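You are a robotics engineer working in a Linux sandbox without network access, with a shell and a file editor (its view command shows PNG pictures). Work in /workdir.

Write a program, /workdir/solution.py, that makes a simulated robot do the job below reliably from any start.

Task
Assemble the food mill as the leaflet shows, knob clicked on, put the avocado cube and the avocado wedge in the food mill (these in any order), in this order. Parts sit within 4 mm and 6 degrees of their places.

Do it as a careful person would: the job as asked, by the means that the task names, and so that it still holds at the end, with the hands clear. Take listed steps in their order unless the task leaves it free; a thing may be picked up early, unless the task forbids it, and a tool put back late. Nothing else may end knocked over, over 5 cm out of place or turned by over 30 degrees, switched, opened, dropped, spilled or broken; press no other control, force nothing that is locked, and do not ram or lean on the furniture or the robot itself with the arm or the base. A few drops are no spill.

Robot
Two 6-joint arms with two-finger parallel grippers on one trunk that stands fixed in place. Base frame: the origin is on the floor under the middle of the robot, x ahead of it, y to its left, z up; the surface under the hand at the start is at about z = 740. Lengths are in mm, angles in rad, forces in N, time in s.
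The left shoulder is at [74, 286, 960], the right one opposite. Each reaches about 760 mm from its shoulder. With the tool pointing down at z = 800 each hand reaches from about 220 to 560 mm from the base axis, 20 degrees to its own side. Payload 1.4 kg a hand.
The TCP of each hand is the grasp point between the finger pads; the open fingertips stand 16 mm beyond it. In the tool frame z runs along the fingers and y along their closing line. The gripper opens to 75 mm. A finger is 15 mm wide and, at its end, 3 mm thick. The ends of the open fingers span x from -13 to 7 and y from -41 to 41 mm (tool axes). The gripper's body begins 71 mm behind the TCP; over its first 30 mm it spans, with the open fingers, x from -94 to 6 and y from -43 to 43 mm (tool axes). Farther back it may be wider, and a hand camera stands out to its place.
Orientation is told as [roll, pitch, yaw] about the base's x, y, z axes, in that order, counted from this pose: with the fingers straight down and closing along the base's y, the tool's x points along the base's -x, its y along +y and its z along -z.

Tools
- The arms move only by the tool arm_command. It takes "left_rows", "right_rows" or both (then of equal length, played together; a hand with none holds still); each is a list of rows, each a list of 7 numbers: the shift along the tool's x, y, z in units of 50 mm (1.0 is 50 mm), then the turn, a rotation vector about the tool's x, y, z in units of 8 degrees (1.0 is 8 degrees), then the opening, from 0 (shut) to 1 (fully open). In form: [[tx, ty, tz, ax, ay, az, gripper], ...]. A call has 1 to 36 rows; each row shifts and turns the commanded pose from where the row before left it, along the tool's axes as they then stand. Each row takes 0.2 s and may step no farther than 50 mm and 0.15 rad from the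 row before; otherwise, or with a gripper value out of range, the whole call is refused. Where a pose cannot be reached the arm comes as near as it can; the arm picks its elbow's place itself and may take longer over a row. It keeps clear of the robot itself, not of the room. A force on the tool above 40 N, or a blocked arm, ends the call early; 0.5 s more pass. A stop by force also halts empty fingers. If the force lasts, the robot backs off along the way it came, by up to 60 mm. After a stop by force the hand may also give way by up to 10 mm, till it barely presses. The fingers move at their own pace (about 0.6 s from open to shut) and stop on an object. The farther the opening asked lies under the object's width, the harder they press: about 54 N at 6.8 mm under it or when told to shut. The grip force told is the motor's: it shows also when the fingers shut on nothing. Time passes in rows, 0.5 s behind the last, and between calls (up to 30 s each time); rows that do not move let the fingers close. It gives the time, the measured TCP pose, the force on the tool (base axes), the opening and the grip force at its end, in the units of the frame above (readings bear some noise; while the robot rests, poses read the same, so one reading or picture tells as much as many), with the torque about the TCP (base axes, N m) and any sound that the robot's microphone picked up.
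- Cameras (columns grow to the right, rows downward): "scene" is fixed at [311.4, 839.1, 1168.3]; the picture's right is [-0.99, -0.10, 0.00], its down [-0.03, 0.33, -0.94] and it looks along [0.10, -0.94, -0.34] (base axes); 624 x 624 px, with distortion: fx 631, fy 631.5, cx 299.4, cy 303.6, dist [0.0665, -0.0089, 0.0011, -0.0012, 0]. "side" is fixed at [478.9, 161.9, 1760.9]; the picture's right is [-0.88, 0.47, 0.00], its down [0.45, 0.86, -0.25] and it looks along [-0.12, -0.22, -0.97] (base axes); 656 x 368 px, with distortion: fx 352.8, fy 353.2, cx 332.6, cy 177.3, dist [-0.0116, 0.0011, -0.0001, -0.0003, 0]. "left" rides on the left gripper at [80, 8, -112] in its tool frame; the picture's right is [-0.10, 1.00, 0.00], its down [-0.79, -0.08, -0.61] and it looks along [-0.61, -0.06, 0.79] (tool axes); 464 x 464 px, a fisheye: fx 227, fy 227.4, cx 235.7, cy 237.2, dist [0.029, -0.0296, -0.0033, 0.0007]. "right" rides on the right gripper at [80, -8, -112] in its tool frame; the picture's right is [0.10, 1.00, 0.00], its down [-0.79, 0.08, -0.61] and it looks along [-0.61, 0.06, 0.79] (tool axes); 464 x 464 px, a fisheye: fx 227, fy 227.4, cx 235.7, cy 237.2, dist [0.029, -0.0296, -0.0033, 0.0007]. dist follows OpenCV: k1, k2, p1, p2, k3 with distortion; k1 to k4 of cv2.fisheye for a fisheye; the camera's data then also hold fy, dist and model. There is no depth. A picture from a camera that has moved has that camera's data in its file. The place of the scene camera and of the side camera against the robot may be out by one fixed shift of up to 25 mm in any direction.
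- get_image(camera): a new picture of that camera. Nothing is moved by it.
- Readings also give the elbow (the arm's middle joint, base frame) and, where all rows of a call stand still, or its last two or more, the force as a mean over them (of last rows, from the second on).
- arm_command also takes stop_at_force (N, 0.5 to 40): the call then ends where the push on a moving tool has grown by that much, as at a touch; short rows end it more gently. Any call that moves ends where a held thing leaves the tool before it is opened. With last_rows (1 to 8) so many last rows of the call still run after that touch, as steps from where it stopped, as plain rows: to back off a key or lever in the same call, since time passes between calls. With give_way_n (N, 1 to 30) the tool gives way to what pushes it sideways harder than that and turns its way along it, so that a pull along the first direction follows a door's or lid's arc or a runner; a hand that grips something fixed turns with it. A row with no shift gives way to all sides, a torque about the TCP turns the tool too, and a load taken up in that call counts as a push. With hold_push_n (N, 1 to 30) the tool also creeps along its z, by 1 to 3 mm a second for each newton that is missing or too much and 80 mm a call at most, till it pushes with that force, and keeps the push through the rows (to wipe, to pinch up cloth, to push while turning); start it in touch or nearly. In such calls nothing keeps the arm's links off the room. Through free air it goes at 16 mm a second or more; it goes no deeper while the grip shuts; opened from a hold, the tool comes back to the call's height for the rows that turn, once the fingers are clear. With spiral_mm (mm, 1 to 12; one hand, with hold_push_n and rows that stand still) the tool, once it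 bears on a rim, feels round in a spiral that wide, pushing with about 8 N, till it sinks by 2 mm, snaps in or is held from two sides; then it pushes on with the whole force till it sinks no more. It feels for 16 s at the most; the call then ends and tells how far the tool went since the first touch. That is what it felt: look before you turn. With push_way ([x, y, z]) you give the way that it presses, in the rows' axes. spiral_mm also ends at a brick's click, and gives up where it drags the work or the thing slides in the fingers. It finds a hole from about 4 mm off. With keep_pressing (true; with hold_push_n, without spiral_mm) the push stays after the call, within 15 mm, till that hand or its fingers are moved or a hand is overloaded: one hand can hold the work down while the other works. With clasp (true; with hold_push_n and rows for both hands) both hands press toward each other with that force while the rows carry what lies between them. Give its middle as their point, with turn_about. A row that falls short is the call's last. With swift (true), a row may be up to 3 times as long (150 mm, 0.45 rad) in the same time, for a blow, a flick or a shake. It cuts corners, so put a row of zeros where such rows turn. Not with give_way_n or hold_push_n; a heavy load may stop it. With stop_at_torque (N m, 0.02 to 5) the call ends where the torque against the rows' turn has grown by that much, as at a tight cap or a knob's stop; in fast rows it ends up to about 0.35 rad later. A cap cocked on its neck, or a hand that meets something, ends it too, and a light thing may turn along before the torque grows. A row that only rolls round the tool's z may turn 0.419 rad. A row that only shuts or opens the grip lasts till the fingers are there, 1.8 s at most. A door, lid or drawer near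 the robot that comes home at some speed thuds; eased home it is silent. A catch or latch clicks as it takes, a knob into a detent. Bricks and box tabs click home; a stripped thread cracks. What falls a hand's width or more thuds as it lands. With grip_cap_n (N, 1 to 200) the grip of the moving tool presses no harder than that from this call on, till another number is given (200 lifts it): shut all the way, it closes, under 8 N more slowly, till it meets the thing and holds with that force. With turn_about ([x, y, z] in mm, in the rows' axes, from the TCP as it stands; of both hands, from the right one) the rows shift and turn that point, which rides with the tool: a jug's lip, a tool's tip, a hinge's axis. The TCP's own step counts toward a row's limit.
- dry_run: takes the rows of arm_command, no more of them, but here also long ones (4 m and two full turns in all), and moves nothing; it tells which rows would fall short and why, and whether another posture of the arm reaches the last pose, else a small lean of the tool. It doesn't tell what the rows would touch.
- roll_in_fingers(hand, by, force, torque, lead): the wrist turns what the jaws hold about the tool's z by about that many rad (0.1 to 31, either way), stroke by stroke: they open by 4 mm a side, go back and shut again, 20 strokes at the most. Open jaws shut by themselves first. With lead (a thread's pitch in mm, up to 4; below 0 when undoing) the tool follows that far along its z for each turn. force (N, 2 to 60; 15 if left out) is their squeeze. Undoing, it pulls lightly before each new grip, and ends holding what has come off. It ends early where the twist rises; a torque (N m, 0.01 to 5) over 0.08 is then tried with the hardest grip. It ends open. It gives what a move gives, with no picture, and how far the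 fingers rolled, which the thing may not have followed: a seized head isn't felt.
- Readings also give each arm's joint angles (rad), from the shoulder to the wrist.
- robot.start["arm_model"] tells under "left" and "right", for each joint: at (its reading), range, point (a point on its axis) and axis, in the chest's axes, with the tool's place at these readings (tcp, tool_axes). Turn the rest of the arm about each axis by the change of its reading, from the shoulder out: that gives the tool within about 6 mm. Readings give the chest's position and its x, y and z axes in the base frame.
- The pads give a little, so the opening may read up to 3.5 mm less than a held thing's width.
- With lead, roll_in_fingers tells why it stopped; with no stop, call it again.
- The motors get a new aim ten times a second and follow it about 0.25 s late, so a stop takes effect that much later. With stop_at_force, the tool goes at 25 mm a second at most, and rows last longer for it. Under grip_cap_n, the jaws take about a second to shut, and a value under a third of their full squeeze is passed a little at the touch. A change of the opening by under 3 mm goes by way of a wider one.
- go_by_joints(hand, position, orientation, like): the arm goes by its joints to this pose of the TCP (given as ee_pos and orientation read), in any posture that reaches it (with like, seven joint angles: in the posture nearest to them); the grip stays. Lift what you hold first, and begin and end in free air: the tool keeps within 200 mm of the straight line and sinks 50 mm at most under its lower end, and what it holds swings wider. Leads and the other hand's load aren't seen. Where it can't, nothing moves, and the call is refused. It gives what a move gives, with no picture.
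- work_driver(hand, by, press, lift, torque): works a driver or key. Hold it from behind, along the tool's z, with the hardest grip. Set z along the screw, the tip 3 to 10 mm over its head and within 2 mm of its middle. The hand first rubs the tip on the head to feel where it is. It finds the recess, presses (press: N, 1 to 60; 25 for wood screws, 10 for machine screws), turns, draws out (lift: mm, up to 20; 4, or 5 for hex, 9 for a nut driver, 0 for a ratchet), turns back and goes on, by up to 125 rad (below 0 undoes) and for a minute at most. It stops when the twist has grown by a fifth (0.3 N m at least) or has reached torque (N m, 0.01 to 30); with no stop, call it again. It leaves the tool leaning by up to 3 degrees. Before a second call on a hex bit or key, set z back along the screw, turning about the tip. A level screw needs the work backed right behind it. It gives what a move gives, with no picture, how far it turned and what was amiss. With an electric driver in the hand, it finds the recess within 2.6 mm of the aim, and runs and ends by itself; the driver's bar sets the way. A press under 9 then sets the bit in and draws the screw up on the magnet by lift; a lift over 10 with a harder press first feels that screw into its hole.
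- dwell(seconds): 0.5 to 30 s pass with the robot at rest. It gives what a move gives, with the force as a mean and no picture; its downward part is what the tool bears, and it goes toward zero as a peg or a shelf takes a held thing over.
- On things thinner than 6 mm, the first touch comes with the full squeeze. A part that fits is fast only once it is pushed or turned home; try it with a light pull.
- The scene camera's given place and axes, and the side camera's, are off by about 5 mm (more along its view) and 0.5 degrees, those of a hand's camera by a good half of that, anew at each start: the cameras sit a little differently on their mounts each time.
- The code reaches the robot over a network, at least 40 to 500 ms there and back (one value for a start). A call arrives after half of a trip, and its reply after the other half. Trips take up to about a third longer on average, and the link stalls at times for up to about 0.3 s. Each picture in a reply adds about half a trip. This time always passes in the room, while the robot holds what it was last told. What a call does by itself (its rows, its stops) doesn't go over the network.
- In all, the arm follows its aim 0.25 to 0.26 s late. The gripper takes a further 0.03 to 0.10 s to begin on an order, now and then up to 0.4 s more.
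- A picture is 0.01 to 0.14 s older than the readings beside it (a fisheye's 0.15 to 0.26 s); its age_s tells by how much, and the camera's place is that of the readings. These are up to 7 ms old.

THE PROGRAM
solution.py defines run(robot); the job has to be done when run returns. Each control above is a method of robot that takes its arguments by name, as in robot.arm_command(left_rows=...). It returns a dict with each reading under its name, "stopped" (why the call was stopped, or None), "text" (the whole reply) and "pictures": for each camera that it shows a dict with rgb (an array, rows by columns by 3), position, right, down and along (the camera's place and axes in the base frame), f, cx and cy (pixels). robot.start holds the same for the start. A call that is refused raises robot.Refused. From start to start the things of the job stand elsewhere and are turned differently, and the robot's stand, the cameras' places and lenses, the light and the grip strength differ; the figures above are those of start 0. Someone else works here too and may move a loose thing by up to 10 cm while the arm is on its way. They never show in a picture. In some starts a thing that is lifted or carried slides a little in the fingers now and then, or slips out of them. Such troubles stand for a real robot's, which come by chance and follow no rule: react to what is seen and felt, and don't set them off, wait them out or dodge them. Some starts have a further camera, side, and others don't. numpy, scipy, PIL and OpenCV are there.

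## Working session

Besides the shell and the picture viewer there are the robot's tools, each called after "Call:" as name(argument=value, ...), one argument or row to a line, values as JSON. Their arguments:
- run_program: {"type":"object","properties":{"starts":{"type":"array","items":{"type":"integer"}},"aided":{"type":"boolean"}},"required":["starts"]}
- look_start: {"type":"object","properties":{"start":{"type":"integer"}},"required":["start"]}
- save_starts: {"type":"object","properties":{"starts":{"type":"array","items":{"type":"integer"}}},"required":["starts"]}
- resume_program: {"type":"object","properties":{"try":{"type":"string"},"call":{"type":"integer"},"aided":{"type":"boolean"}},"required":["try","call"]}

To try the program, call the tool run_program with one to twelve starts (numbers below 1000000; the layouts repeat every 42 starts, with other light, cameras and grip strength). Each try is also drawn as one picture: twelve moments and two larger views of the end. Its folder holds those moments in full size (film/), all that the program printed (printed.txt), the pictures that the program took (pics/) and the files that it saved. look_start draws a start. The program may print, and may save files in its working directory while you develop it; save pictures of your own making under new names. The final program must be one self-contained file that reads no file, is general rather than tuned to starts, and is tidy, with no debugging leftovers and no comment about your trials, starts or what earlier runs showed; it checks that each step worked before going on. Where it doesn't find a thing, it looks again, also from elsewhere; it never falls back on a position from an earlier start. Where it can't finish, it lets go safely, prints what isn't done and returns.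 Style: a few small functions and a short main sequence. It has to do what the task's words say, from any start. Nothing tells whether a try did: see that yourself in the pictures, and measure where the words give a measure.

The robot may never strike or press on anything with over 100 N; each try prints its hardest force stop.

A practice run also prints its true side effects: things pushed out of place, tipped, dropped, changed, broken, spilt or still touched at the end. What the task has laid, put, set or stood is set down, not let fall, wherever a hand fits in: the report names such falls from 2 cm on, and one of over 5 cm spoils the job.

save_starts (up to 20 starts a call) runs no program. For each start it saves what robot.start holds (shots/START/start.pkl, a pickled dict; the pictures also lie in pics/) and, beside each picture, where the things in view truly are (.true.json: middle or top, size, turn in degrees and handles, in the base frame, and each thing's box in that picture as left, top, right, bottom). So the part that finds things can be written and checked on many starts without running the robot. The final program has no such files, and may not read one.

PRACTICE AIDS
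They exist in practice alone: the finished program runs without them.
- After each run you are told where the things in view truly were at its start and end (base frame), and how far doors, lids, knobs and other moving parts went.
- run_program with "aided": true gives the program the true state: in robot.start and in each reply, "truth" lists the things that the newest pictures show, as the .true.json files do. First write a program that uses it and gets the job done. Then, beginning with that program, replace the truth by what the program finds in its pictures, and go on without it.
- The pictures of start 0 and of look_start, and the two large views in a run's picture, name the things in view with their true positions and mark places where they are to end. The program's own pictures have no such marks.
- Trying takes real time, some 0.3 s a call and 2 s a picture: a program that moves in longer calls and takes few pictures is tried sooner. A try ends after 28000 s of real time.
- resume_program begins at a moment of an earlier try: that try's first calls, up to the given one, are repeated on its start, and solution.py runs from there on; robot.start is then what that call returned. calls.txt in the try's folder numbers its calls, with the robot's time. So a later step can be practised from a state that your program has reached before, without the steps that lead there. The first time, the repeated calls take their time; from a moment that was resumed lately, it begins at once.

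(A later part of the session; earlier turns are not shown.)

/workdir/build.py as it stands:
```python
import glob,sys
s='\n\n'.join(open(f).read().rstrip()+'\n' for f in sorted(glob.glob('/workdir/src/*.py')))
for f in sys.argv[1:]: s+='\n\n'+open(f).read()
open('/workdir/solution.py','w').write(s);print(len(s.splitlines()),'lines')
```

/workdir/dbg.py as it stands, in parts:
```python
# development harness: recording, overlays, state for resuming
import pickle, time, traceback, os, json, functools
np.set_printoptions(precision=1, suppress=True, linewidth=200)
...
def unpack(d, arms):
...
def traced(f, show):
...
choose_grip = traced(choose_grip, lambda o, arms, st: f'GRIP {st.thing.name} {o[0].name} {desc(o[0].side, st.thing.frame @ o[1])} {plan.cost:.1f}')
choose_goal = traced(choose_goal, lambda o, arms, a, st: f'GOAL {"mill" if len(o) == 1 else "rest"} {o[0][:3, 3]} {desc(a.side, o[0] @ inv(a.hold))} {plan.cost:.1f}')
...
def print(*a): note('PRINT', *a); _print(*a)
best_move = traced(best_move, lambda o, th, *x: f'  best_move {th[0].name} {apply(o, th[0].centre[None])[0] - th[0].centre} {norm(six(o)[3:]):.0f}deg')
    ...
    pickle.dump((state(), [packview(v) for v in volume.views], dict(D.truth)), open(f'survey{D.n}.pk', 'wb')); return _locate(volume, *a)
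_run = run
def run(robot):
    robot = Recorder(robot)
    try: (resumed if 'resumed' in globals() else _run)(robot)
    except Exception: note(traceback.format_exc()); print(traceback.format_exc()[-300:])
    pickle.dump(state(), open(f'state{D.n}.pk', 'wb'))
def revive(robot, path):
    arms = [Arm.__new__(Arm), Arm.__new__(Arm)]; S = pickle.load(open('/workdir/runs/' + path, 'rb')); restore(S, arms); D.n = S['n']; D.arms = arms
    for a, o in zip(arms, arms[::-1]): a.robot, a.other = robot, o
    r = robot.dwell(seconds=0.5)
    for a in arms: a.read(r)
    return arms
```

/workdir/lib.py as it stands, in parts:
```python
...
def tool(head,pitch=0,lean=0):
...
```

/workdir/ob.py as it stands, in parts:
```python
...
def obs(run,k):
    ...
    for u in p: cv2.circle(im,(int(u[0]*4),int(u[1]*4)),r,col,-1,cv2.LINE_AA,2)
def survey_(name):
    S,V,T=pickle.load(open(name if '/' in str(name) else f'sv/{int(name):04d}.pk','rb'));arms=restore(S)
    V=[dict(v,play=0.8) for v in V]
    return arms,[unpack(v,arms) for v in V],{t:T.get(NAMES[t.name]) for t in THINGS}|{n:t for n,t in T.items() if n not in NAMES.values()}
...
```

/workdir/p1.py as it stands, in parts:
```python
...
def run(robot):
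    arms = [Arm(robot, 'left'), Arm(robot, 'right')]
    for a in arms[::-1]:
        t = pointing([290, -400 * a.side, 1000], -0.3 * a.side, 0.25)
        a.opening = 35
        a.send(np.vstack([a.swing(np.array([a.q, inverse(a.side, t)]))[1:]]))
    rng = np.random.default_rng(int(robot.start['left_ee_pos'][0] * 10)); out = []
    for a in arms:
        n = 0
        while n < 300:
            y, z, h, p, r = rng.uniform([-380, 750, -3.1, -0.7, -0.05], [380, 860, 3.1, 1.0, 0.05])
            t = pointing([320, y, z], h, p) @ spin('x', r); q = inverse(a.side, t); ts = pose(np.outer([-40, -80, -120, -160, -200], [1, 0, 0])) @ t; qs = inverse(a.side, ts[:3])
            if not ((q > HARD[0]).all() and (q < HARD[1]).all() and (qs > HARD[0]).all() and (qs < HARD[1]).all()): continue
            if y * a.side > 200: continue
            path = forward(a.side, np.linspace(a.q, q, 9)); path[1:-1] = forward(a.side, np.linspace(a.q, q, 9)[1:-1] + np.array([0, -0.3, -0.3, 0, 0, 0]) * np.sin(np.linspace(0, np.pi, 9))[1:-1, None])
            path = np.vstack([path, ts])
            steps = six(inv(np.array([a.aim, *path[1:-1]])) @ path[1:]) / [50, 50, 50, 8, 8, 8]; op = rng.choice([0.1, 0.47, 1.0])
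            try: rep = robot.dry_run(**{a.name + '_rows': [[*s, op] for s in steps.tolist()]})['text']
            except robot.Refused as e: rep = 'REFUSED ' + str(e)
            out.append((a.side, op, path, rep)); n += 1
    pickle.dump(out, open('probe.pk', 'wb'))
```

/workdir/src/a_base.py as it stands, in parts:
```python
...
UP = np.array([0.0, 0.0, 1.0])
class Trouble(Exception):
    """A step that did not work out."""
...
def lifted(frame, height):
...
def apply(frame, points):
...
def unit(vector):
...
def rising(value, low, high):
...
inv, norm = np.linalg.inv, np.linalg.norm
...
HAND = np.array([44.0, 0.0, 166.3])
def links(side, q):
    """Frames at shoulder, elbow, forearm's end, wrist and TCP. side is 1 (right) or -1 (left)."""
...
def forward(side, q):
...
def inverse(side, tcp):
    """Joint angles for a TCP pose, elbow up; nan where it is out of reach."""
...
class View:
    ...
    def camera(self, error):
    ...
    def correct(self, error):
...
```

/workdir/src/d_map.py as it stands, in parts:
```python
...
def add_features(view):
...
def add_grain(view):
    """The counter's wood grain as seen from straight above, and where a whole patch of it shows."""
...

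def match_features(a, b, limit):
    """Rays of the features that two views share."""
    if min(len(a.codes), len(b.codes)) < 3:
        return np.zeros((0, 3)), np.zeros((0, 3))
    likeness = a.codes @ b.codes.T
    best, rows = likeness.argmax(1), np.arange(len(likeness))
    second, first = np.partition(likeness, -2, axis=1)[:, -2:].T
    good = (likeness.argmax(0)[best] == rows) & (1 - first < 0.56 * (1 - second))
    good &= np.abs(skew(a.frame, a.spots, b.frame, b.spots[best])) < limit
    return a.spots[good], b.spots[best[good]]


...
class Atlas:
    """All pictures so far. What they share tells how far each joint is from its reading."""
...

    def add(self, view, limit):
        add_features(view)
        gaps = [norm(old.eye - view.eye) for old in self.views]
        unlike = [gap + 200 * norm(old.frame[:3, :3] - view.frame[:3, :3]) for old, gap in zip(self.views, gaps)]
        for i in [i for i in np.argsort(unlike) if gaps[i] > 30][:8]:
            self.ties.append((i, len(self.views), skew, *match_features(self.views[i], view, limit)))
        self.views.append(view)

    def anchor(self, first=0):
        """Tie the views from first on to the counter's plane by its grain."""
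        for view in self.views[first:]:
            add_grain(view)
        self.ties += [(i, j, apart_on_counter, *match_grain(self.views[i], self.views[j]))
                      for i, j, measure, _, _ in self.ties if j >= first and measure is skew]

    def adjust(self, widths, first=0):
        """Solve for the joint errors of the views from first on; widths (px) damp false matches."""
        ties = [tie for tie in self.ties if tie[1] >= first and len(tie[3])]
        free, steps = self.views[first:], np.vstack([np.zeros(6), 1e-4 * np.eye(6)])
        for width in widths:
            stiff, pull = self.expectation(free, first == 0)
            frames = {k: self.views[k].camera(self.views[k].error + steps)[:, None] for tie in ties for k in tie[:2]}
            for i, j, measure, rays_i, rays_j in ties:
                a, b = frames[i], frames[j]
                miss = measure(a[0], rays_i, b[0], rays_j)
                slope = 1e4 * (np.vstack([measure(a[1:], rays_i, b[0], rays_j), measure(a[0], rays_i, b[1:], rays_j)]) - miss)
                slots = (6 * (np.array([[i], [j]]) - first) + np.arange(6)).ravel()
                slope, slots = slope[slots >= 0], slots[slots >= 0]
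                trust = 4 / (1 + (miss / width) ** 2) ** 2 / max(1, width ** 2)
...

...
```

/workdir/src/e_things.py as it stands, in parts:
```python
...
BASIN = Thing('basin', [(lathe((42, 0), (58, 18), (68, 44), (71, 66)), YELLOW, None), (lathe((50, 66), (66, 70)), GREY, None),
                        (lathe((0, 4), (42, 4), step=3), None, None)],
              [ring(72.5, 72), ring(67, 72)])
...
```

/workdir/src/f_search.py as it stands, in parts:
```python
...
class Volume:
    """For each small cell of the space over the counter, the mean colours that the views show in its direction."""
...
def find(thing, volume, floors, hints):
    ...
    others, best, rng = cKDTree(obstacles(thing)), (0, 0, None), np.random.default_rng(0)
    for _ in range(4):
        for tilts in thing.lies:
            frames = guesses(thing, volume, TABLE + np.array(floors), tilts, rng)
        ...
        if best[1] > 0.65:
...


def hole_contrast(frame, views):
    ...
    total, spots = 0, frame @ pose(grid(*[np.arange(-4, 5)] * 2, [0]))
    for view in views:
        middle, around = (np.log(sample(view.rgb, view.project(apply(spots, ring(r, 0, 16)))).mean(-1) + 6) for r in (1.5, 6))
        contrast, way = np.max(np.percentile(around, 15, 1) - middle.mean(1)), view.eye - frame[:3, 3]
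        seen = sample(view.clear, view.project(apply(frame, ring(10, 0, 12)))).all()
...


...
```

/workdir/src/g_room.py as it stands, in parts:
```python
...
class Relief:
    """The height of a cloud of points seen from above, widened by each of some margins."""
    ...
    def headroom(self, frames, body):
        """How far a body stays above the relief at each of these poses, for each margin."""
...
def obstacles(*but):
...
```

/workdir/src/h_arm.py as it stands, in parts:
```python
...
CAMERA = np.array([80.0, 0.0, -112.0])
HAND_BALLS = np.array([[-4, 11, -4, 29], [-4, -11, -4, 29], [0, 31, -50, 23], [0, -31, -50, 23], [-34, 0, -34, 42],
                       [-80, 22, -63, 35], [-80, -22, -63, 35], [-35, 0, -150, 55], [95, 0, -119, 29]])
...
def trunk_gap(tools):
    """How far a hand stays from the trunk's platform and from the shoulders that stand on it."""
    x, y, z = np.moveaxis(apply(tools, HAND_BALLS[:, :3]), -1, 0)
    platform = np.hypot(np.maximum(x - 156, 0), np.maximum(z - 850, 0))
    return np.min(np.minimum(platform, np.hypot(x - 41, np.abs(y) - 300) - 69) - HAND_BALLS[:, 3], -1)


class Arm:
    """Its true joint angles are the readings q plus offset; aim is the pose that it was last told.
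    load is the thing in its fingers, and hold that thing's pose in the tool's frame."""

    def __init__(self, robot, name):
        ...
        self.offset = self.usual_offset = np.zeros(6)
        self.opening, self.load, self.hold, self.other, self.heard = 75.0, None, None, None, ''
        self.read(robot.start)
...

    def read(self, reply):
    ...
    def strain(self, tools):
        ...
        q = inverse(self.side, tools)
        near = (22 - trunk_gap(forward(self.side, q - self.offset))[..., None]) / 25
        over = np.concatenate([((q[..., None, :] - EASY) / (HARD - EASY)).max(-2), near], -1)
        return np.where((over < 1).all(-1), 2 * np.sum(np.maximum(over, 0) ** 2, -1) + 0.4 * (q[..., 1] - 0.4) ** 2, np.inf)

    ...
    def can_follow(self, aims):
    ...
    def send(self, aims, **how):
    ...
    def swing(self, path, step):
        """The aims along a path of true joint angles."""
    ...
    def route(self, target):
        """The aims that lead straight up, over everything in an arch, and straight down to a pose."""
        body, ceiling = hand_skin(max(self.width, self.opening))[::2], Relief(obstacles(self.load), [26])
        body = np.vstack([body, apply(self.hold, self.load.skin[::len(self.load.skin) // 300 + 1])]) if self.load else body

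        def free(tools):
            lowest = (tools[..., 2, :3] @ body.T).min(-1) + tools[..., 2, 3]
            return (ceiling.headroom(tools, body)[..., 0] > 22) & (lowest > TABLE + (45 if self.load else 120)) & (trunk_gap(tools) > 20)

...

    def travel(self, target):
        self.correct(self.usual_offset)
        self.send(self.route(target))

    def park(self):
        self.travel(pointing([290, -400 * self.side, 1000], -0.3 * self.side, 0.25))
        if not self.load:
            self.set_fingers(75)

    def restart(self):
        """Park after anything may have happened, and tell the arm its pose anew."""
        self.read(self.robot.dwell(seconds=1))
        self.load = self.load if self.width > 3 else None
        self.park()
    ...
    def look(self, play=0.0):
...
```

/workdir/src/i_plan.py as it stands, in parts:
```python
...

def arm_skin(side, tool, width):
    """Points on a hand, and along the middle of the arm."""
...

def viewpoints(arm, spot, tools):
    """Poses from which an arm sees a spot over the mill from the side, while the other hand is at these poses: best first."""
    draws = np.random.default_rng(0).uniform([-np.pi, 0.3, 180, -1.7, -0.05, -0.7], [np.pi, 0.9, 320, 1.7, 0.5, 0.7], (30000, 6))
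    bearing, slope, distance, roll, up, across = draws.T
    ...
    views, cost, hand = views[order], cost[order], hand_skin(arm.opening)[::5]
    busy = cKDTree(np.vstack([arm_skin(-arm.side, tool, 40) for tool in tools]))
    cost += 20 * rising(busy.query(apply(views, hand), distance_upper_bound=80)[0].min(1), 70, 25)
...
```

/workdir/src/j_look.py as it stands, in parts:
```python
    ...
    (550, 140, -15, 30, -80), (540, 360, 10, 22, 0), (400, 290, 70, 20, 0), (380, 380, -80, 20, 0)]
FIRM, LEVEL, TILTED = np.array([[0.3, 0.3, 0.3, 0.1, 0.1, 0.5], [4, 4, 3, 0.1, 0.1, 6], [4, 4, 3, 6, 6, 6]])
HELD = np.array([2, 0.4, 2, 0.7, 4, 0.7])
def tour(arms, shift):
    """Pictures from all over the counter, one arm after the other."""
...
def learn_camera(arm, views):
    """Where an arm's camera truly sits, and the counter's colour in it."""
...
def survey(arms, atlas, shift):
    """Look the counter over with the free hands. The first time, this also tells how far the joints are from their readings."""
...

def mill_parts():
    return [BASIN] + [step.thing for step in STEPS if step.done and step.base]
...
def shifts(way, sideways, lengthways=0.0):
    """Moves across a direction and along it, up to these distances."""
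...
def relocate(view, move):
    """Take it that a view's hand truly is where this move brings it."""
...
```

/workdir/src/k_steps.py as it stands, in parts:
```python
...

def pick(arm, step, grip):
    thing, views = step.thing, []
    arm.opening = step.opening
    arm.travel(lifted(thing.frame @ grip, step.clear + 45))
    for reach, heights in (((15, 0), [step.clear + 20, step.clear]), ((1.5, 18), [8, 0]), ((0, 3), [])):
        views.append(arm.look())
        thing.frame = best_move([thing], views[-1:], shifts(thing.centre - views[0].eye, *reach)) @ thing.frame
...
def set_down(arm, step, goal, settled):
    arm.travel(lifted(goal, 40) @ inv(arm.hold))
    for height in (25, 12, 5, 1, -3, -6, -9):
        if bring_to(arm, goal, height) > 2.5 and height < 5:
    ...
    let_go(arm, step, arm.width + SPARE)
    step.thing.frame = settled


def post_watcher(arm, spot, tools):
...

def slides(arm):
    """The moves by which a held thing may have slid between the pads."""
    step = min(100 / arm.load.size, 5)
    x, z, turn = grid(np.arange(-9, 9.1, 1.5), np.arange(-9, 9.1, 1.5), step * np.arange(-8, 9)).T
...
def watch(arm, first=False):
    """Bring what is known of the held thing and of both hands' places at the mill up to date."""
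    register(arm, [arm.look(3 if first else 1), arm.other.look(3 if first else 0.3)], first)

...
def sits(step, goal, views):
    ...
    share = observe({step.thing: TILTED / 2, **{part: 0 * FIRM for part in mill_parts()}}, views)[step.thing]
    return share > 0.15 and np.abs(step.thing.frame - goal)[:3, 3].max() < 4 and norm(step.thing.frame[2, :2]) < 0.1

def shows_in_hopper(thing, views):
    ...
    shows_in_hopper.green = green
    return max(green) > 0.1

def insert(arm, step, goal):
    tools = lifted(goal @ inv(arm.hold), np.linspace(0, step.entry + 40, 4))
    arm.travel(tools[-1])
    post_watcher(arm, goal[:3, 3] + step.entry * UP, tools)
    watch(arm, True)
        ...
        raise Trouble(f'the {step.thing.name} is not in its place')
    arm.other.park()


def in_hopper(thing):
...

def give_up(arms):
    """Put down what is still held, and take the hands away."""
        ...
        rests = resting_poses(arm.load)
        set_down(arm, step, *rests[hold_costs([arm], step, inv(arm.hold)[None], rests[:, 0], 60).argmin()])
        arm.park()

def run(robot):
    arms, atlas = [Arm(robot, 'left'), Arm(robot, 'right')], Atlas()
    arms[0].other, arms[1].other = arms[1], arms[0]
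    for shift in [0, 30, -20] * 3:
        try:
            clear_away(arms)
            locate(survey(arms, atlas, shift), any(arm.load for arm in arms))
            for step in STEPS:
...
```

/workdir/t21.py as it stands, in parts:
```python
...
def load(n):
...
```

```bash
cd /workdir; export OMP_NUM_THREADS=1 OPENBLAS_NUM_THREADS=1; cat > u6.py <<'E'
from dev import *
import re,collections
R=pickle.load(open('runs/021_start0/probe.pk','rb'));B=[];why=collections.Counter()
for op,path,txt in R:
    m=re.search(r"row (\d+): ([^;]*); short by ([\d.]+) mm and ([\d.]+)",txt)
    why[m[2] if m else txt[:30]]+=1
    if m and 'body' in m[2] and int(m[1])>5:
        i=int(m[1])-1;way=unit(path[i,:3,3]-path[i-1,:3,3]);t=path[i].copy();t[:3,3]-=way*min(float(m[3]),5.5)
        B.append((op,t,float(m[3]),float(m[4]),way))
print(why,len(B),np.percentile([b[2] for b in B],[10,50,90,99]))
T=np.array([b[1] for b in B]);g=trunk_gap(T);print(np.percentile(g,[1,10,25,50,75,90,99]))
ok=np.array([trunk_gap(p[3:]).min() for op,p,t in R if 'short' not in t]);print('ok',len(ok),np.percentile(ok,[1,10,25,50]))
pickle.dump((B,[p[3:] for op,p,t in R if 'short' not in t]),open('u6.pk','wb'))
x,y,z=np.moveaxis(apply(T,HAND_BALLS[:,:3]),-1,0)
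pl=np.hypot(np.maximum(x-156,0),np.maximum(z-850,0))-HAND_BALLS[:,3];sh=np.hypot(x-41,np.abs(y)-300)-69-HAND_BALLS[:,3]
for k in range(9):
    m=(pl.argmin(1)==k)&(pl.min(1)<sh.min(1))
    if m.any(): print('plat',k,m.sum(),np.percentile(g[m],[5,25,50,75,95]))
    m=(sh.argmin(1)==k)&(pl.min(1)>=sh.min(1))
    if m.any(): print('shoulder',k,m.sum(),np.percentile(g[m],[5,25,50,75,95]))
for i in np.argsort(-g)[:25]:
    k=pl[i].argmin();print(f'{g[i]:.0f}',k,x[i,k].round(),y[i,k].round(),z[i,k].round(),B[i][0],B[i][4],inverse(-1,T[i]),T[i,:3,3].round())
E
python3 u6.py
```

```text
Counter({"the arm would meet the robot's body": 751, 'every row is in reach': 149}) 749 [4. 6. 8. 9.]
[-21.53 -13.03  -4.75   4.34  13.31  16.25  19.34]
ok 149 [-17.25  -4.82   2.01   9.97]
plat 0 101 [-4.67  2.04  7.   12.84 16.39]
plat 1 180 [-1.18  2.6   7.58 14.25 17.56]
plat 2 35 [ 1.29  4.55 12.2  14.89 16.49]
plat 3 47 [ 4.52 13.26 15.78 17.23 18.87]
plat 4 61 [-13.58  -5.62   0.01  12.19  18.12]
plat 5 22 [-9.73 -8.78 -4.02 11.52 15.73]
shoulder 5 1 [27.45 27.45 27.45 27.45 27.45]
plat 6 122 [-9.62  0.02  8.51 13.88 16.71]
shoulder 6 1 [23.19 23.19 23.19 23.19 23.19]
plat 7 13 [-16.14  -9.76  -5.98  -2.77   4.22]
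shoulder 7 3 [-14.58  -2.07  13.57  16.69  19.19]
plat 8 136 [-18.64 -14.89 -12.21  -9.22   8.6 ]
shoulder 8 27 [-18.72 -13.25  -4.75   2.11   7.43]
50 4 122.0 17.0 942.0 21.0 [ 0.  0. -1.] [ 1.67  0.26  1.98  1.12  2.23 -1.23] [169.  25. 937.]
27 4 176.0 358.0 921.0 75.0 [ 0.  0. -1.] [-0.99 -0.31  2.57  1.15  1.12  1.  ] [197. 316. 909.]
23 1 195.0 296.0 894.0 46.0 [-0.71  0.   -0.71] [ 0.57 -0.51  2.61  1.06  1.76 -1.5 ] [207. 295. 891.]
21 6 187.0 -25.0 896.0 46.0 [ 0.  0. -1.] [ 1.    0.32  2.17  0.42  1.29 -0.88] [226.  17. 809.]
20 6 203.0 88.0 879.0 75.0 [ 0.  0. -1.] [ 0.53  0.42  2.74 -0.55  0.53 -0.97] [219.  61. 779.]
20 0 186.0 306.0 916.0 21.0 [-0.71  0.   -0.71] [ 0.17 -0.63  2.52  1.12  1.94  1.22] [195. 298. 910.]
20 3 199.0 288.0 832.0 75.0 [-1.  0.  0.] [-0.28  0.01  2.75  0.45  0.78 -1.67] [236. 260. 797.]
19 1 193.0 100.0 882.0 75.0 [ 0.  0. -1.] [ 0.57 -0.21  2.56  0.48  0.75 -1.17] [203.  96. 876.]
19 4 217.0 41.0 850.0 46.0 [-0.71  0.   -0.71] [ 0.86  0.23  2.34  0.37  1.1  -1.14] [223.  52. 803.]
19 6 190.0 -3.0 892.0 46.0 [-1.  0.  0.] [ 0.97  0.28  2.21  0.47  1.34 -0.91] [229.  46. 809.]
19 2 181.0 258.0 884.0 75.0 [-0.71  0.   -0.71] [ 0.4  -0.3   2.65  0.79  2.    1.57] [218. 265. 839.]
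19 3 198.0 281.0 844.0 21.0 [-1.  0.  0.] [ 0.24 -0.06  2.69  0.46  1.47 -1.11] [230. 282. 795.]
19 3 184.0 25.0 882.0 46.0 [-0.71  0.   -0.71] [ 1.05  0.37  1.99  0.71  1.57 -0.07] [213.  34. 832.]
19 1 193.0 206.0 881.0 21.0 [ 0.  0. -1.] [ 0.4  -0.42  2.57  0.86  1.15 -1.25] [204. 206. 876.]
19 1 204.0 29.0 844.0 21.0 [-1.  0.  0.] [ 1.05  0.24  2.12  0.57  1.54 -0.14] [213.  36. 840.]
19 3 198.0 11.0 847.0 21.0 [-0.71  0.   -0.71] [ 1.09  0.59  1.82  0.75  1.58 -0.39] [228.  15. 797.]
19 4 214.0 184.0 866.0 75.0 [-0.71  0.   -0.71] [ 0.71 -0.06  2.52  0.71  1.6  -0.93] [217. 219. 833.]
18 3 197.0 175.0 837.0 46.0 [-0.71  0.   -0.71] [ 0.68  0.07  2.59  0.31  1.36 -0.88] [228. 162. 789.]
18 6 203.0 151.0 874.0 75.0 [-0.71  0.   -0.71] [ 0.53 -0.03  2.63  0.47  1.43 -1.11] [230. 219. 800.]
18 1 195.0 71.0 877.0 75.0 [ 0.  0. -1.] [ 0.8  -0.17  2.5   0.37  1.04 -0.82] [206.  69. 871.]
18 4 216.0 5.0 847.0 46.0 [-0.71  0.   -0.71] [ 0.81  0.36  2.36  0.07  0.75 -1.11] [214.   1. 799.]
18 1 200.0 7.0 867.0 21.0 [-0.71  0.   -0.71] [ 0.79  0.11  2.41  0.12  0.7  -0.95] [210.   1. 862.]
18 1 203.0 287.0 837.0 75.0 [ 0.  0. -1.] [ 0.46 -0.13  2.62  0.74  1.71 -1.04] [214. 292. 834.]
18 3 193.0 -21.0 868.0 75.0 [-0.71  0.   -0.71] [ 1.09  0.63  1.66  0.9   1.57 -0.01] [219.  -5. 818.]
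18 3 197.0 29.0 833.0 46.0 [-1.  0.  0.] [ 0.93  0.28  2.48 -0.23  1.17 -0.5 ] [228.  -4. 795.]
```

```bash
cd /workdir; export OMP_NUM_THREADS=1 OPENBLAS_NUM_THREADS=1; cat > u7.py <<'E'
from dev import *
import re
R=pickle.load(open('runs/021_start0/probe.pk','rb'));B=[];G=[]
for op,path,txt in R:
    m=re.search(r"row (\d+): ([^;]*); short by ([\d.]+) mm and ([\d.]+)",txt)
    if m and int(m[1])>5:
        i=int(m[1])-1;t=path[i].copy();t[:3,3]=(path[i,:3,3]+path[i-1,:3,3])/2;B.append((op,t));G.append((op,path[3:i-1]))
    elif not m: G.append((op,path[3:]))
print([t for _,_,t in R[:4]])
T=np.array([b[1] for b in B]);op=np.array([b[0] for b in B]);GT=np.vstack([g[1][::-3][:4] for g in G if len(g[1])])
def model(x,T,parts=False):
    s=x[4:].reshape(-1,4);c=np.vstack([s[:,:3],s[:,:3]*[1,-1,1]]);p=apply(T,c)
    d=np.stack([p[...,0]-x[0],p[...,2]-x[1]],-1);d=norm(np.maximum(d,0),axis=-1)+np.minimum(d.max(-1),0)
    d=np.minimum(d,np.hypot(p[...,0]-x[2],np.abs(p[...,1])-300)-x[3])-np.tile(s[:,3],2)
    return d if parts else d.min(1)
x0=np.r_[156,850,41,69,-4,11,-4,29,0,31,-50,23,-34,0,-34,42,-80,22,-63,35,-35,0,-150,55,95,0,-119,29.]
for trial in range(4):
    r=least_squares(lambda x:np.r_[model(x,T),np.minimum(model(x,GT),0)/2,(x-x0)/30],x0+np.random.default_rng(trial).normal(0,4*(trial>0),len(x0)),loss='soft_l1',f_scale=2);x=r.x
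    d=model(x,T);print(r.cost,x[:4],x[4:].reshape(-1,4).round().tolist(),np.percentile(d,[1,10,25,50,75,90,99]))
for o in (21,46,75): print(o,np.percentile(d[op==o],[10,50,90]))
w=model(x,T,True).argmin(1)
for k in range(12):
    if (w==k).any(): print(k,(w==k).sum(),np.percentile(d[w==k],[10,50,90]))
E
python3 u7.py
```

```text
["left hand would fall short: row 29, 30, 31, 32, 33, 34, 35 (row 29: the arm would meet the robot's body; short by 8.0 mm and 0.0 rad; no clear posture reaches the last pose from here)", 'every row is in reach', "left hand would fall short: row 24, 25, 26, 27, 28, 29, 30, 31, 32, 33, 34, 35 (row 24: the arm would meet the robot's body; short by 8.0 mm and 0.0 rad; no clear posture reaches the last pose from here)", "left hand would fall short: row 34, 35 (row 34: the arm would meet the robot's body; short by 4.0 mm and 0.0 rad; no clear posture reaches the last pose from here; it does with the tool turned by [-0.209, 0.454, -0.175] rad about the base axes)"]
2533.5252783785722 [163.94 859.78  26.8   96.44] [[-2.0, 32.0, 3.0, 12.0], [-3.0, 51.0, -57.0, 12.0], [-20.0, 29.0, -45.0, 33.0], [-77.0, 44.0, -65.0, 18.0], [-60.0, -0.0, -162.0, 18.0], [85.0, 0.0, -119.0, 11.0]] [-14.73  -3.54  -1.69   0.09   1.81   3.7   10.39]
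2605.576641848216 [161.44 858.2   32.67  88.52] [[-2.0, 33.0, 2.0, 14.0], [-10.0, 42.0, -46.0, 23.0], [-26.0, -31.0, -46.0, 32.0], [-78.0, 46.0, -64.0, 19.0], [-48.0, 0.0, -149.0, 35.0], [85.0, 0.0, -120.0, 13.0]] [-14.42  -3.64  -1.78   0.08   1.94   3.82  11.01]
2603.0830142313966 [161.5  858.26  37.02  84.45] [[-2.0, 33.0, 2.0, 14.0], [-10.0, 42.0, -47.0, 24.0], [-26.0, -31.0, -46.0, 31.0], [-77.0, 46.0, -65.0, 20.0], [-48.0, -0.0, -156.0, 32.0], [85.0, 0.0, -120.0, 13.0]] [-14.51  -3.62  -1.81   0.06   1.97   3.84  11.14]
2596.2494567300314 [161.29 858.23  32.09  89.15] [[-2.0, 33.0, 2.0, 14.0], [-10.0, 42.0, -47.0, 23.0], [-26.0, -31.0, -47.0, 33.0], [-78.0, 46.0, -65.0, 20.0], [-50.0, -0.0, -156.0, 31.0], [85.0, -0.0, -120.0, 13.0]] [-14.43  -3.59  -1.77   0.05   1.94   3.88  10.94]
21 [-3.76 -0.17  3.44]
46 [-3.59  0.1   4.13]
75 [-3.42  0.06  3.96]
0 101 [-3.31 -0.5   2.67]
1 45 [-3.31 -0.03  2.82]
2 61 [-4.36  0.03  3.51]
3 14 [-3.26 -1.66  1.15]
4 5 [-2.12  0.06  2.47]
5 97 [-4.95 -0.42  2.4 ]
6 197 [-3.1   0.46  3.68]
7 71 [-3.14  0.1   3.77]
8 8 [-5.06 -0.43  3.1 ]
9 110 [-3.89  0.17  4.8 ]
11 40 [-7.28  3.22 11.15]
```

```bash
cd /workdir; export OMP_NUM_THREADS=1 OPENBLAS_NUM_THREADS=1; ls runs/*/survey*.pk | head -30; cat > u8.py <<'E'
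from ob import *
import re
run=sys.argv[1]
L=open(f'runs/{run}/log.txt').read().split('\n')
ks=[int(re.search(r'\] o(\d+) ',L[i+1])[1]) for i,l in enumerate(L[:-1]) if 'best_move' in l and 'best_move' in L[i-1] and re.search(r'\] o(\d+) ',L[i+1])][:9]
sv=sorted(glob.glob(f'runs/{run}/survey*.pk'),key=lambda f:int(f.split('survey')[1][:-3]))[0]
arms0,SVW,_=survey_(sv);A=Atlas()
for v in SVW: add_features(v);add_grain(v)
for k in ks:
    try: arms,sp,V2,T=obs(run,k+1);final=[v.error for v in V2]
    except Exception: continue
    arms,sp,V,T=obs(run,k);A.views=list(SVW);A.ties=[];t=time.time()
    for v in V: v.arm.offset=v.arm.usual_offset;v.correct(v.arm.offset)
    c=BASIN.centre+[0,0,60];loc=lambda v,e:apply(v.camera(v.arm.usual_offset)@inv(v.camera(e)),c[None])[0]-c
    for v in V: A.add(v,30)
    A.adjust([8,4,2,1,.7],16);e1=[v.error for v in V];A.anchor(16);A.adjust([6,4,2,1,.7,.5,.5],16)
    print(k,list(sp)[0].name,f'{time.time()-t:.1f}s')
    for j,v in enumerate(V): print('  ',v.arm.name,'n',[sum(len(t[3]) for t in A.ties if t[1]==16+j and t[2] is m) for m in (skew,apart_on_counter)],'sift',loc(v,e1[j]),'grain',loc(v,v.error),'edges',loc(v,final[j]))
E
python3 u8.py 020_start6; python3 u8.py 020_start3 | head -7
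```

```text
runs/011_start3/survey35.pk
runs/011_start6/survey35.pk
runs/014_start18/survey35.pk
runs/014_start3/survey35.pk
runs/015_start18/survey35.pk
runs/015_start3/survey35.pk
runs/020_start3/survey131.pk
runs/020_start3/survey233.pk
runs/020_start3/survey345.pk
runs/020_start3/survey44.pk
runs/020_start3/survey456.pk
runs/020_start3/survey557.pk
runs/020_start3/survey669.pk
runs/020_start3/survey772.pk
runs/020_start3/survey883.pk
runs/020_start6/survey400.pk
runs/020_start6/survey44.pk
runs/020_start6/survey86.pk
4 hopper 1.0s
   left n [305, 0] sift [ 0.02 -1.89 -0.21] grain [ 0.07 -1.95 -0.3 ] edges [ 0. -0.  0.]
   right n [239, 8] sift [-4.5   2.24  1.  ] grain [-4.64  2.21  1.17] edges [-7.07  3.57 -0.3 ]
5 hopper 1.0s
   left n [307, 0] sift [ 0.22 -1.46 -0.11] grain [ 0.16 -1.46 -0.07] edges [ 1.11  2.23 -1.04]
   right n [255, 20] sift [-4.46  1.52  0.26] grain [-5.18  1.45  1.16] edges [-5.24  1.85  0.03]
19 disc 0.9s
   right n [383, 50] sift [-5.52  4.74  1.32] grain [-5.75  4.38  1.25] edges [-5.74  6.04  0.45]
   left n [228, 9] sift [ 1.27 -0.94 -0.54] grain [ 0.97 -0.81 -0.58] edges [ 4.3   2.21 -1.74]
27 paddle 1.1s
   left n [383, 47] sift [-1.06 -2.37  0.17] grain [-0.93 -2.18  0.27] edges [0.17 0.09 0.68]
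   right n [279, 61] sift [-3.43  4.13  3.91] grain [-3.45  3.66  3.7 ] edges [-2.96  4.31  3.08]
35 spring 1.0s
   right n [394, 40] sift [-5.7   5.6   1.52] grain [-5.93  5.09  1.83] edges [-5.07  5.88  1.2 ]
   left n [348, 63] sift [ 1.63 -1.12 -0.83] grain [ 1.78 -0.79 -1.17] edges [ 2.85  1.93 -0.8 ]
43 knob 1.0s
   left n [282, 122] sift [-0.17 -3.17 -0.02] grain [-0.43 -2.95  0.46] edges [ 1.05 -1.68  1.11]
   right n [170, 60] sift [-6.21  5.72 -3.31] grain [-8.11  5.56 -2.67] edges [-8.68  5.37 -2.72]
50 avocado wedge 0.9s
   left n [282, 7] sift [ 0.4  -2.38  0.08] grain [ 0.55 -2.63  0.  ] edges [ 1.58 -0.75  0.64]
   right n [237, 28] sift [-3.54  4.41  3.92] grain [-3.25  4.25  3.76] edges [-2.76  4.43  2.74]
4 hopper 1.3s
   left n [105, 16] sift [-0.94 -3.4  -0.05] grain [-1.58 -3.35  0.29] edges [-3.74  3.84  0.72]
   right n [202, 8] sift [-1.35  1.47  1.67] grain [-1.28  1.4   1.44] edges [-2.19  5.82 -0.87]
14 hopper 1.4s
   left n [116, 12] sift [-0.88 -3.07  0.56] grain [-1.5  -3.18  0.58] edges [ 1.17 -1.35 -1.02]
   right n [287, 135] sift [-2.02 -3.93 -6.08] grain [-1.49 -3.4  -6.22] edges [-5.98 -6.13 -1.16]
24 hopper 1.3s
```

```bash
cd /workdir; export OMP_NUM_THREADS=1 OPENBLAS_NUM_THREADS=1; cp -r src src_old4; cat > ed.py <<'E'
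def sub(f,a,b,n=1):
    p=f'/workdir/src/{f}.py' if not f.endswith('.py') else '/workdir/'+f
    s=open(p).read();assert s.count(a)==n,(f,a[:60],s.count(a));open(p,'w').write(s.replace(a,b))
def between(f,a,b,new):
    p=f'/workdir/src/{f}.py' if not f.endswith('.py') else '/workdir/'+f
    s=open(p).read();i=s.index(a);j=s.index(b,i) if b else len(s);open(p,'w').write(s[:i]+new+s[j:])
E
cat > u9.py <<'E'
from ob import *
data=pickle.load(open('u4.pk','rb'));b=np.array([d[3] for d in data])
HB=np.array([[-2,32,3,12],[-3,51,-57,12],[-20,29,-45,33],[-77,44,-65,18],[85,0,-119,11],[-60,0,-162,18]]);HB=np.vstack([HB,HB[:4]*[1,-1,1,1]])
for rw,rf in ((55,40),(65,45),(50,50),(60,60)):
    def balls(side,q):
        L=links(side,q);J=np.array([f[:3,3] for f in L[:4]])
        return np.vstack([np.linspace(J[1],J[2],6),np.linspace(J[3],apply(L[4],np.array([[-44,0,-100.]]))[0],2),apply(L[4],HB[:,:3])]),np.r_[[rf]*6,rw,rw,HB[:,3]+12]
    g=[]
    for side,q,qo,_ in data:
        A,ra=balls(side,q);B,rb=balls(-side,qo);g.append((norm(A[:,None]-B,axis=-1)-ra[:,None]-rb).min())
    g=np.array(g);print(rw,rf,'bad',np.percentile(g[b],[0,10,50,90,100]),'good',np.percentile(g[~b],[0,1,5,10,50]),np.mean(g[~b]<np.percentile(g[b],95)))
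E
python3 u9.py
```

```text
55 40 bad [-51.43 -37.69 -10.83   4.04  15.39] good [-28.3  -15.37   7.5   21.65 133.09] 0.05751132798884629
65 45 bad [-51.43 -38.64 -22.59  -5.23   0.98] good [-28.3  -15.56   5.34  21.29 133.09] 0.01742767514813524
50 50 bad [-51.43 -37.69  -9.42   4.72  24.19] good [-28.3  -15.37   7.5   21.85 133.09] 0.05751132798884629
60 60 bad [-51.43 -38.06 -17.06  -0.67  10.98] good [-28.3  -15.56   7.08  21.42 133.09] 0.03450679679330777
```

```bash
cd /workdir; export OMP_NUM_THREADS=1 OPENBLAS_NUM_THREADS=1; cat > e1.py <<'E'
from ed import *
between('h_arm','HAND_BALLS = ','\n\ndef slide','''HAND_BALLS = np.array([[x, side * y, z, radius] for side in (1, -1) for x, y, z, radius in [  # as the robot guards itself
    (-2, 32, 3, 12), (-3, 51, -57, 12), (-20, 29, -45, 33), (-77, 44, -65, 18), (85, 8, -119, 11), (-60, 0, -162, 18)]])
ARM_RADII = np.r_[[45] * 6, 65, 65, HAND_BALLS[:, 3] + 12]
''')
between('h_arm','    platform = np.hypot','\n\nclass Arm','''    platform = np.hypot(np.maximum(x - 164, 0), np.maximum(z - 860, 0))
    return np.min(np.minimum(platform, np.hypot(x - 27, np.abs(y) - 300) - 96) - HAND_BALLS[:, 3], -1)


def arm_balls(side, tools):
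    """The middles of the balls that fill the forearm, the wrist and the hand."""
    elbow, end = (frame[:, :3, 3] for frame in links(side, inverse(side, tools))[1:3])
    return np.hstack([np.linspace(elbow, end, 6, axis=1), apply(tools, np.vstack([-HAND, 66 * UP - HAND, HAND_BALLS[:, :3]]))])


def arm_gap(side, tools, others):
    """How far an arm at each of its poses stays from the other arm at any of that one's."""
    apart = norm(arm_balls(side, tools)[:, :, None, None] - arm_balls(-side, others), axis=-1)
    return (apart - ARM_RADII[:, None, None] - ARM_RADII).min((1, 2, 3))
''')
sub('h_arm',"hold that thing's pose in the tool's frame.\"\"\"","hold that thing's pose in the tool's frame;\n    refused are the poses that the robot would not take it to.\"\"\"")
sub('h_arm',"self.other, self.heard = 75.0, None, None, None, ''","self.other, self.heard, self.refused = 75.0, None, None, None, '', []")
sub('h_arm',"near = (22 - trunk_gap(forward(self.side, q - self.offset))[..., None]) / 25","near = (20 - trunk_gap(forward(self.side, q - self.offset))[..., None]) / 18")
sub('h_arm',"""        return np.where((over < 1)""","""        for refused in self.refused:
            over[norm((tools - refused) * [100, 100, 100, 1], axis=(-2, -1)) < 35] = 1
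        return np.where((over < 1)""")
sub('h_arm',"""        body, ceiling = hand_skin""","""        self.correct(self.usual_offset)
        body, ceiling = hand_skin""")
sub('h_arm',"& (trunk_gap(tools) > 20)","& (trunk_gap(tools) > 15)")
sub('h_arm',"""        self.correct(self.usual_offset)
        self.send(self.route(target))
""","""        self.send(self.route(target))

    def approach(self, target, height):
        \"\"\"Travel to a height over a pose, unless the robot would not go all the way down to it.\"\"\"
        aims = self.route(lifted(target, height))
        if self.can_follow(np.vstack([aims, self.swing(inverse(self.side, lifted(target, [height, height / 2, 0])), 15)])):
            self.send(aims)
            return True
        self.refused.append(target)
        return False
""")
between('i_plan','def arm_skin','def viewpoints','')
between('i_plan','    busy = cKDTree',None,'''    room = arm_gap(arm.side, views, tools)
    cost += 20 * rising(room, 35, -5) + 30 * rising(Relief(obstacles(), [20]).headroom(views, hand)[:, 0], 40, 10)
    needed = 0
    for i in np.argsort(cost)[:np.sum(cost < 22)]:
        if room[i] > needed:
            needed = room[i] + 3
            yield views[i]
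''')
sub('i_plan','while the other hand is at these poses: best first."""','while the other hand is at these poses:\n    the best, and then ones that leave more and more room between the arms."""')
sub('d_map','''    def add(self, view, limit):''','''    def extend(self, views):
        """Take in views and correct their poses."""
        first = len(self.views)
        for view in views:
            self.add(view)
        self.adjust([8, 4, 2, 1, 0.7], first)
        self.anchor(first)
        self.adjust([6, 4, 2, 1, 0.7, 0.5, 0.5], first)

    def add(self, view):''')
sub('d_map','view, limit)))','view)))');sub('d_map','def match_features(a, b, limit)','def match_features(a, b)');sub('d_map','< limit','< 30')
sub('d_map','def anchor(self, first=0)','def anchor(self, first)');sub('d_map','widths, first=0)','widths, first)')
open('src/d_map.py','a').write('\n\nATLAS = Atlas()\n')
between('j_look','def survey','def mill_parts','''def survey(arms, shift):
    """Look the counter over with the free hands. The first time, this also tells how far the joints are from their readings."""
    views, new = tour([arm for arm in arms if not arm.load], shift), [] if ATLAS.views else arms
    for arm in new:
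        learn_camera(arm, [view for view in views if view.arm is arm])
    ATLAS.extend(views)
    for arm in new:
        arm.usual_offset = np.median([view.error for view in views if view.arm is arm], 0)
    return Volume(views)


''')
sub('k_steps','''    arm.opening = step.opening
    arm.travel(lifted(thing.frame @ grip, step.clear + 45))
''','''    arm.opening = step.opening
    if not arm.approach(thing.frame @ grip, step.clear + 45):
        return
''')
sub('k_steps','''    arm.travel(lifted(goal, 40) @ inv(arm.hold))
''','''    if not arm.approach(goal @ inv(arm.hold), 40):
        return
''')
sub('k_steps','''    step.thing.frame = settled
''','''    step.thing.frame = settled
    arm.park()
''')
sub('k_steps','''        for view in views:
            relocate(view, inv(best_move(mill, [view], shifts(UP, 12))))
''','''        ATLAS.extend(views)
        for view in views:
            view.arm.correct(view.error)
        move = best_move(mill, views, shifts(UP, 9))
        for part in mill:
            part.frame = move @ part.frame
''')
sub('k_steps','[arm.look(3 if first else 1), arm.other.look(3 if first else 0.3)]','[arm.look(2 if first else 1), arm.other.look(1.5 if first else 0.3)]')
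sub('k_steps','''    arm.travel(tools[-1])
''','''    if not arm.approach(tools[0], step.entry + 40):
        return
''')
sub('k_steps','''    arm.other.park()
''','''    clear_away([arm, arm.other])
''')
sub('k_steps',"return share > 0.15 and np.abs(step.thing.frame - goal)[:3, 3].max() < 4 and norm(step.thing.frame[2, :2]) < 0.1","return bool(share > 0.15 and np.abs(step.thing.frame - goal)[:3, 3].max() < 4 and norm(step.thing.frame[2, :2]) < 0.1)")
sub('k_steps',"return max(green) > 0.1","return bool(max(green) > 0.1)")
between('k_steps','    for _ in range(4):\n        if step.done','def give_up','''    for _ in range(12):
        holder = next((arm for arm in arms if arm.load), None)
        if step.done:
            return
        elif holder:
            goals = choose_goal(arms, holder, step)
            (insert if len(goals) == 1 else set_down)(holder, step, *goals)
        else:
            pick(step, *choose_grip(arms, step))
    raise Trouble(f'the {step.thing.name} does not come into a good grip')


def clear_away(arms):
    for arm in sorted(arms, key=lambda arm: arm.side * arm.tool[1, 3]):
        arm.restart()


''')
sub('k_steps','    clear_away([arm, arm.other])\n','    arm.other.park()\n    arm.park()\n')
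sub('k_steps','def pick(arm, step, grip)','def pick(step, arm, grip)')
sub('k_steps','''.argmin()])
        arm.park()''','''.argmin()])''')
sub('k_steps',"arms, atlas = [Arm(robot, 'left'), Arm(robot, 'right')], Atlas()","arms = [Arm(robot, 'left'), Arm(robot, 'right')]")
sub('k_steps',"survey(arms, atlas, shift)","survey(arms, shift)")
sub('k_steps',"    for shift in [0, 30, -20] * 3:","    for shift in SURVEY_SHIFTS:")
sub('j_look',"FIRM, LEVEL, TILTED =","SURVEY_SHIFTS = [0, 30, -20] * 3\nFIRM, LEVEL, TILTED =")
sub('dbg.py',"_run = run\n","""_run = run
SURVEY_SHIFTS = SURVEY_SHIFTS[:3]
Arm.approach = traced(Arm.approach, lambda o, a, t, h: f'  approach {o} {a.name} {t[:3, 3]} off {a.tool[:3, 3] - lifted(t, h)[:3, 3]} trunk {trunk_gap(t):.0f}')
post_watcher = traced(post_watcher, lambda o, a, spot, tools: f'WATCHER {a.other.tool[:3, 3]} q{a.other.q} room {arm_gap(-a.side, a.other.tool[None], tools)[0]:.0f}')
""")
sub('dbg.py',"    r = robot.dwell(seconds=0.5)\n","""    r = robot.dwell(seconds=0.5)
    for f in sorted(glob.glob(os.path.dirname('/workdir/runs/' + path) + '/survey*.pk'), key=lambda f: int(f.split('survey')[1][:-3]))[:1]:
        ATLAS.views = [unpack(v, arms) for v in pickle.load(open(f, 'rb'))[1]]
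        for v in ATLAS.views: add_features(v); add_grain(v)
""")
sub('dbg.py',"import pickle, time,","import glob, pickle, time,")
E
python3 e1.py && python3 build.py dbg.py && python3 -c "import solution" ; cat t21.py
```

```text
1654 lines
# offline planner test
from ob import *
from multiprocessing import Pool
def load(n):
    arms,V,T=survey_(n);fr,CLUTTER.skin=pickle.load(open(f'sv/{n:04d}.loc','rb'))
    for t,f in zip(THINGS,fr): t.frame=f
    for a in arms: a.usual_offset=a.offset;a.sight=[v for v in V if v.arm is a][0]
    return arms,V,T
def desc(tool): return f"h{np.degrees(azimuth(-tool[:3, 0])):.0f}p{np.degrees(np.arctan2(-tool[2, 0], -tool[2, 2])):.0f}"
DOUBT=[s.doubt.copy() for s in STEPS]
def job(n):
    cv2.setNumThreads(1);arms,V,T=load(n);out=f'{n:4d}';t0=time.time()
    for st,d in zip(STEPS,DOUBT):
        out+=' | '+st.thing.name.split()[-1][:3];st.doubt[:]=d
        for k in range(3):
            try:
                arm,grip=choose_grip(arms,st);c=plan.cost
                arm.load,arm.hold,arm.width=st.thing,inv(grip if st.base else squared(grip)),23
                G=choose_goal(arms,arm,st);goal,final=G[0],len(G)==1;arm.load=None;d0=desc(st.thing.frame@grip)
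            except Trouble as e:
                out+=' FAIL';arms[0].load=arms[1].load=None;st.thing.frame=seat(st,0) if st.base else DISC.frame;break
            out+=f" {arm.name[0].upper()}{d0}:{desc(goal@inv(arm.hold))} {c:.1f}"+('' if final else '>');st.thing.frame=G[-1]
            if final:
                if not st.base: out+=f" z{(st.thing.centre-DISC.frame[:3,3])[2]:.0f}"
                if not len(viewpoints(arm.other,goal[:3,3]+st.entry*UP,lifted(goal @ inv(arm.hold), np.linspace(0, st.entry + 40, 4)))): out+=' NOVIEW'
                break
    return out+f' {time.time()-t0:.0f}s'
if __name__=='__main__':
    with Pool(2) as p:
        for l in p.imap(job,[int(a) for a in sys.argv[1:]] or SV): print(l,flush=True)
```

```bash
cd /workdir; export OMP_NUM_THREADS=1 OPENBLAS_NUM_THREADS=1; sed -i 's/if not len(viewpoints(\(.*\))): out+=/if not len(list(viewpoints(\1))): out+=/; s/for a in arms: a.usual_offset=a.offset;/for a in arms: a.refused=[];a.usual_offset=a.offset;/' t21.py; timeout 560 python3 t21.py
```

```text
   3 | hop Lh76p10:h-120p10 0.4 | dis Rh17p35:h30p35 0.2 | pad Rh5p19:h50p20 0.5 | spr Rh-38p20:h50p20 0.5 | kno Rh73p20:h50p20 0.2 | wed Rh29p20:h32p42 6.5 z47 | cub Rh65p40:h88p30 2.3 z34 28s
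   6 | hop Lh86p10:h30p10 0.2 | dis Rh23p30:h50p30 0.2 | pad Lh-11p18:h-0p20 0.1 | spr Rh-28p30:h50p30 0.6 | kno Lh6p-20:h70p-20 1.0 | wed Rh18p10:h26p43 4.6 z46 | cub Lh-66p-30:h-82p1 4.8 z36 28s
  18 | hop Lh34p25:h40p25 0.2 | dis Rh27p35:h40p35 0.3 | pad Lh-16p23:h-30p25 0.6 | spr Lh-68p20:h-30p20 0.6 | kno Rh6p20:h-30p-25 6.7> Lh-70p20:h-30p20 0.1 | wed Lh-22p0:h-24p47 2.7 z43 | cub Lh-125p-10:h-85p28 1.4 z31 34s
  47 | hop Lh-91p-20:h70p-20 0.5 | dis Rh30p35:h50p35 0.3 | pad Lh-6p18:h-70p20 0.6 | spr Lh-59p20:h20p20 0.6 | kno Rh100p-10:h30p80 3.6 | wed Lh-88p20:h-6p38 2.2 z43 | cub Rh-10p-10:h44p31 1.7 z35 29s
  50 | hop Lh-8p5:h-60p5 0.0 | dis Rh14p20:h40p20 0.1 | pad Lh-95p-4:h0p50 3.5 | spr Lh-74p45:h-50p45 0.9 | kno Rh-1p14:h-60p-30 7.5> Rh124p-20:h20p70 0.6 | wed Rh17p-20:h1p40 2.4 z37 | cub Rh7p-10:h70p28 1.7 z36 33s
  51 | hop Lh18p5:h-50p5 0.0 | dis Rh21p35:h40p35 0.3 | pad Rh8p8:h50p70 3.9 | spr Lh-51p20:h-30p20 0.5 | kno Lh-37p40:h-70p40 0.5 | wed Rh20p-10:h43p45 2.3 z41 | cub Lh-82p30:h-32p26 1.8 z34 27s
  58 | hop Lh78p15:h40p15 0.1 | dis Rh24p35:h50p35 0.2 | pad Lh31p-21:h-70p35 6.4 | spr Rh-28p40:h50p40 0.7 | kno Lh-52p25:h20p25 0.3 | wed Rh-2p-0:h4p32 3.7 z34 | cub Lh-103p30:h-84p31 1.8 z30 27s
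  59 | hop Lh-114p10:h-40p10 1.5 | dis Rh4p25:h30p25 0.1 | pad Rh30p28:h71p14 12.2> Lh-94p-15:h-60p40 3.7 | spr Rh-75p25:h30p25 0.6 | kno Rh-43p45:h60p45 0.4 | wed Rh44p20:h-1p42 2.7 z45 | cub Rh33p0:h66p29 2.0 z37 39s
  65 | hop Lh-70p10:h-50p10 0.1 | dis Rh2p36:h80p35 0.3 | pad Rh-17p36:h-40p35 14.4> Rh-23p-24:h-0p30 3.4 | spr Rh47p49:h70p30 15.2> Lh-20p-10:h-20p80 1.2 | kno Rh6p50:h100p-20 9.0> Rh-80p-35:h10p55 0.6 | wed Rh13p-0:h37p42 2.5 z47 | cub Rh1p-0:h100p32 1.9 z35 50s
  67 | hop Lh90p20:h40p20 0.6 | dis Lh-4p15:h-30p15 0.1 | pad Rh84p15:h50p60 4.5 | spr Lh-88p15:h-30p15 0.5 | kno Rh-22p35:h50p35 0.2 | wed Lh-57p0:h-103p2 2.7 z38 | cub Lh0p-10:h6p29 2.0 z31 24s
  69 | hop Lh-83p20:h-70p20 0.7 | dis Rh10p41:h30p40 0.4 | pad Rh96p-15:h30p40 3.7 | spr Rh39p40:h30p40 0.7 | kno Rh46p35:h100p-35 8.6> Rh-80p-35:h30p55 0.3 | wed Rh-23p10:h12p45 2.8 z45 | cub Rh56p10:h57p33 1.2 z32 28s
  73 | hop Lh7p10:h-130p10 0.2 | dis Rh18p35:h10p35 0.3 | pad Rh-38p10:h30p65 3.9 | spr Rh-61p15:h50p15 0.8 | kno Rh33p20:h50p20 0.1 | wed Lh-96p30:h-96p-4 5.3 z45 | cub Rh23p40:h55p33 2.5 z31 26s
  77 | hop Lh-83p15:h-40p15 0.3 | dis Rh8p40:h30p40 0.3 | pad Rh3p23:h30p25 0.5 | spr Rh-4p30:h30p30 0.6 | kno Rh45p50:h-0p50 1.4 | wed Rh-2p0:h12p43 2.9 z48 | cub Rh-13p-0:h64p26 1.6 z35 21s
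  86 | hop Lh-71p10:h-30p10 0.3 | dis Rh19p35:h40p35 0.3 | pad Rh-4p38:h-0p40 0.3 | spr Rh-48p30:h40p30 8.4 | kno Lh-69p30:h-30p30 0.2 | wed Rh42p0:h6p47 2.7 z43 | cub Lh-59p50:h-70p29 2.2 z28 24s
 126 | hop Lh-101p5:h-90p5 1.2 | dis Rh18p25:h40p25 0.2 | pad Rh74p1:h90p50 3.5 | spr Rh-10p-40:h-70p-40 2.0 | kno Lh-39p35:h-40p35 0.2 | wed Rh9p-10:h57p33 2.9 z49 | cub Rh88p-20:h103p34 2.3 z38 25s
```

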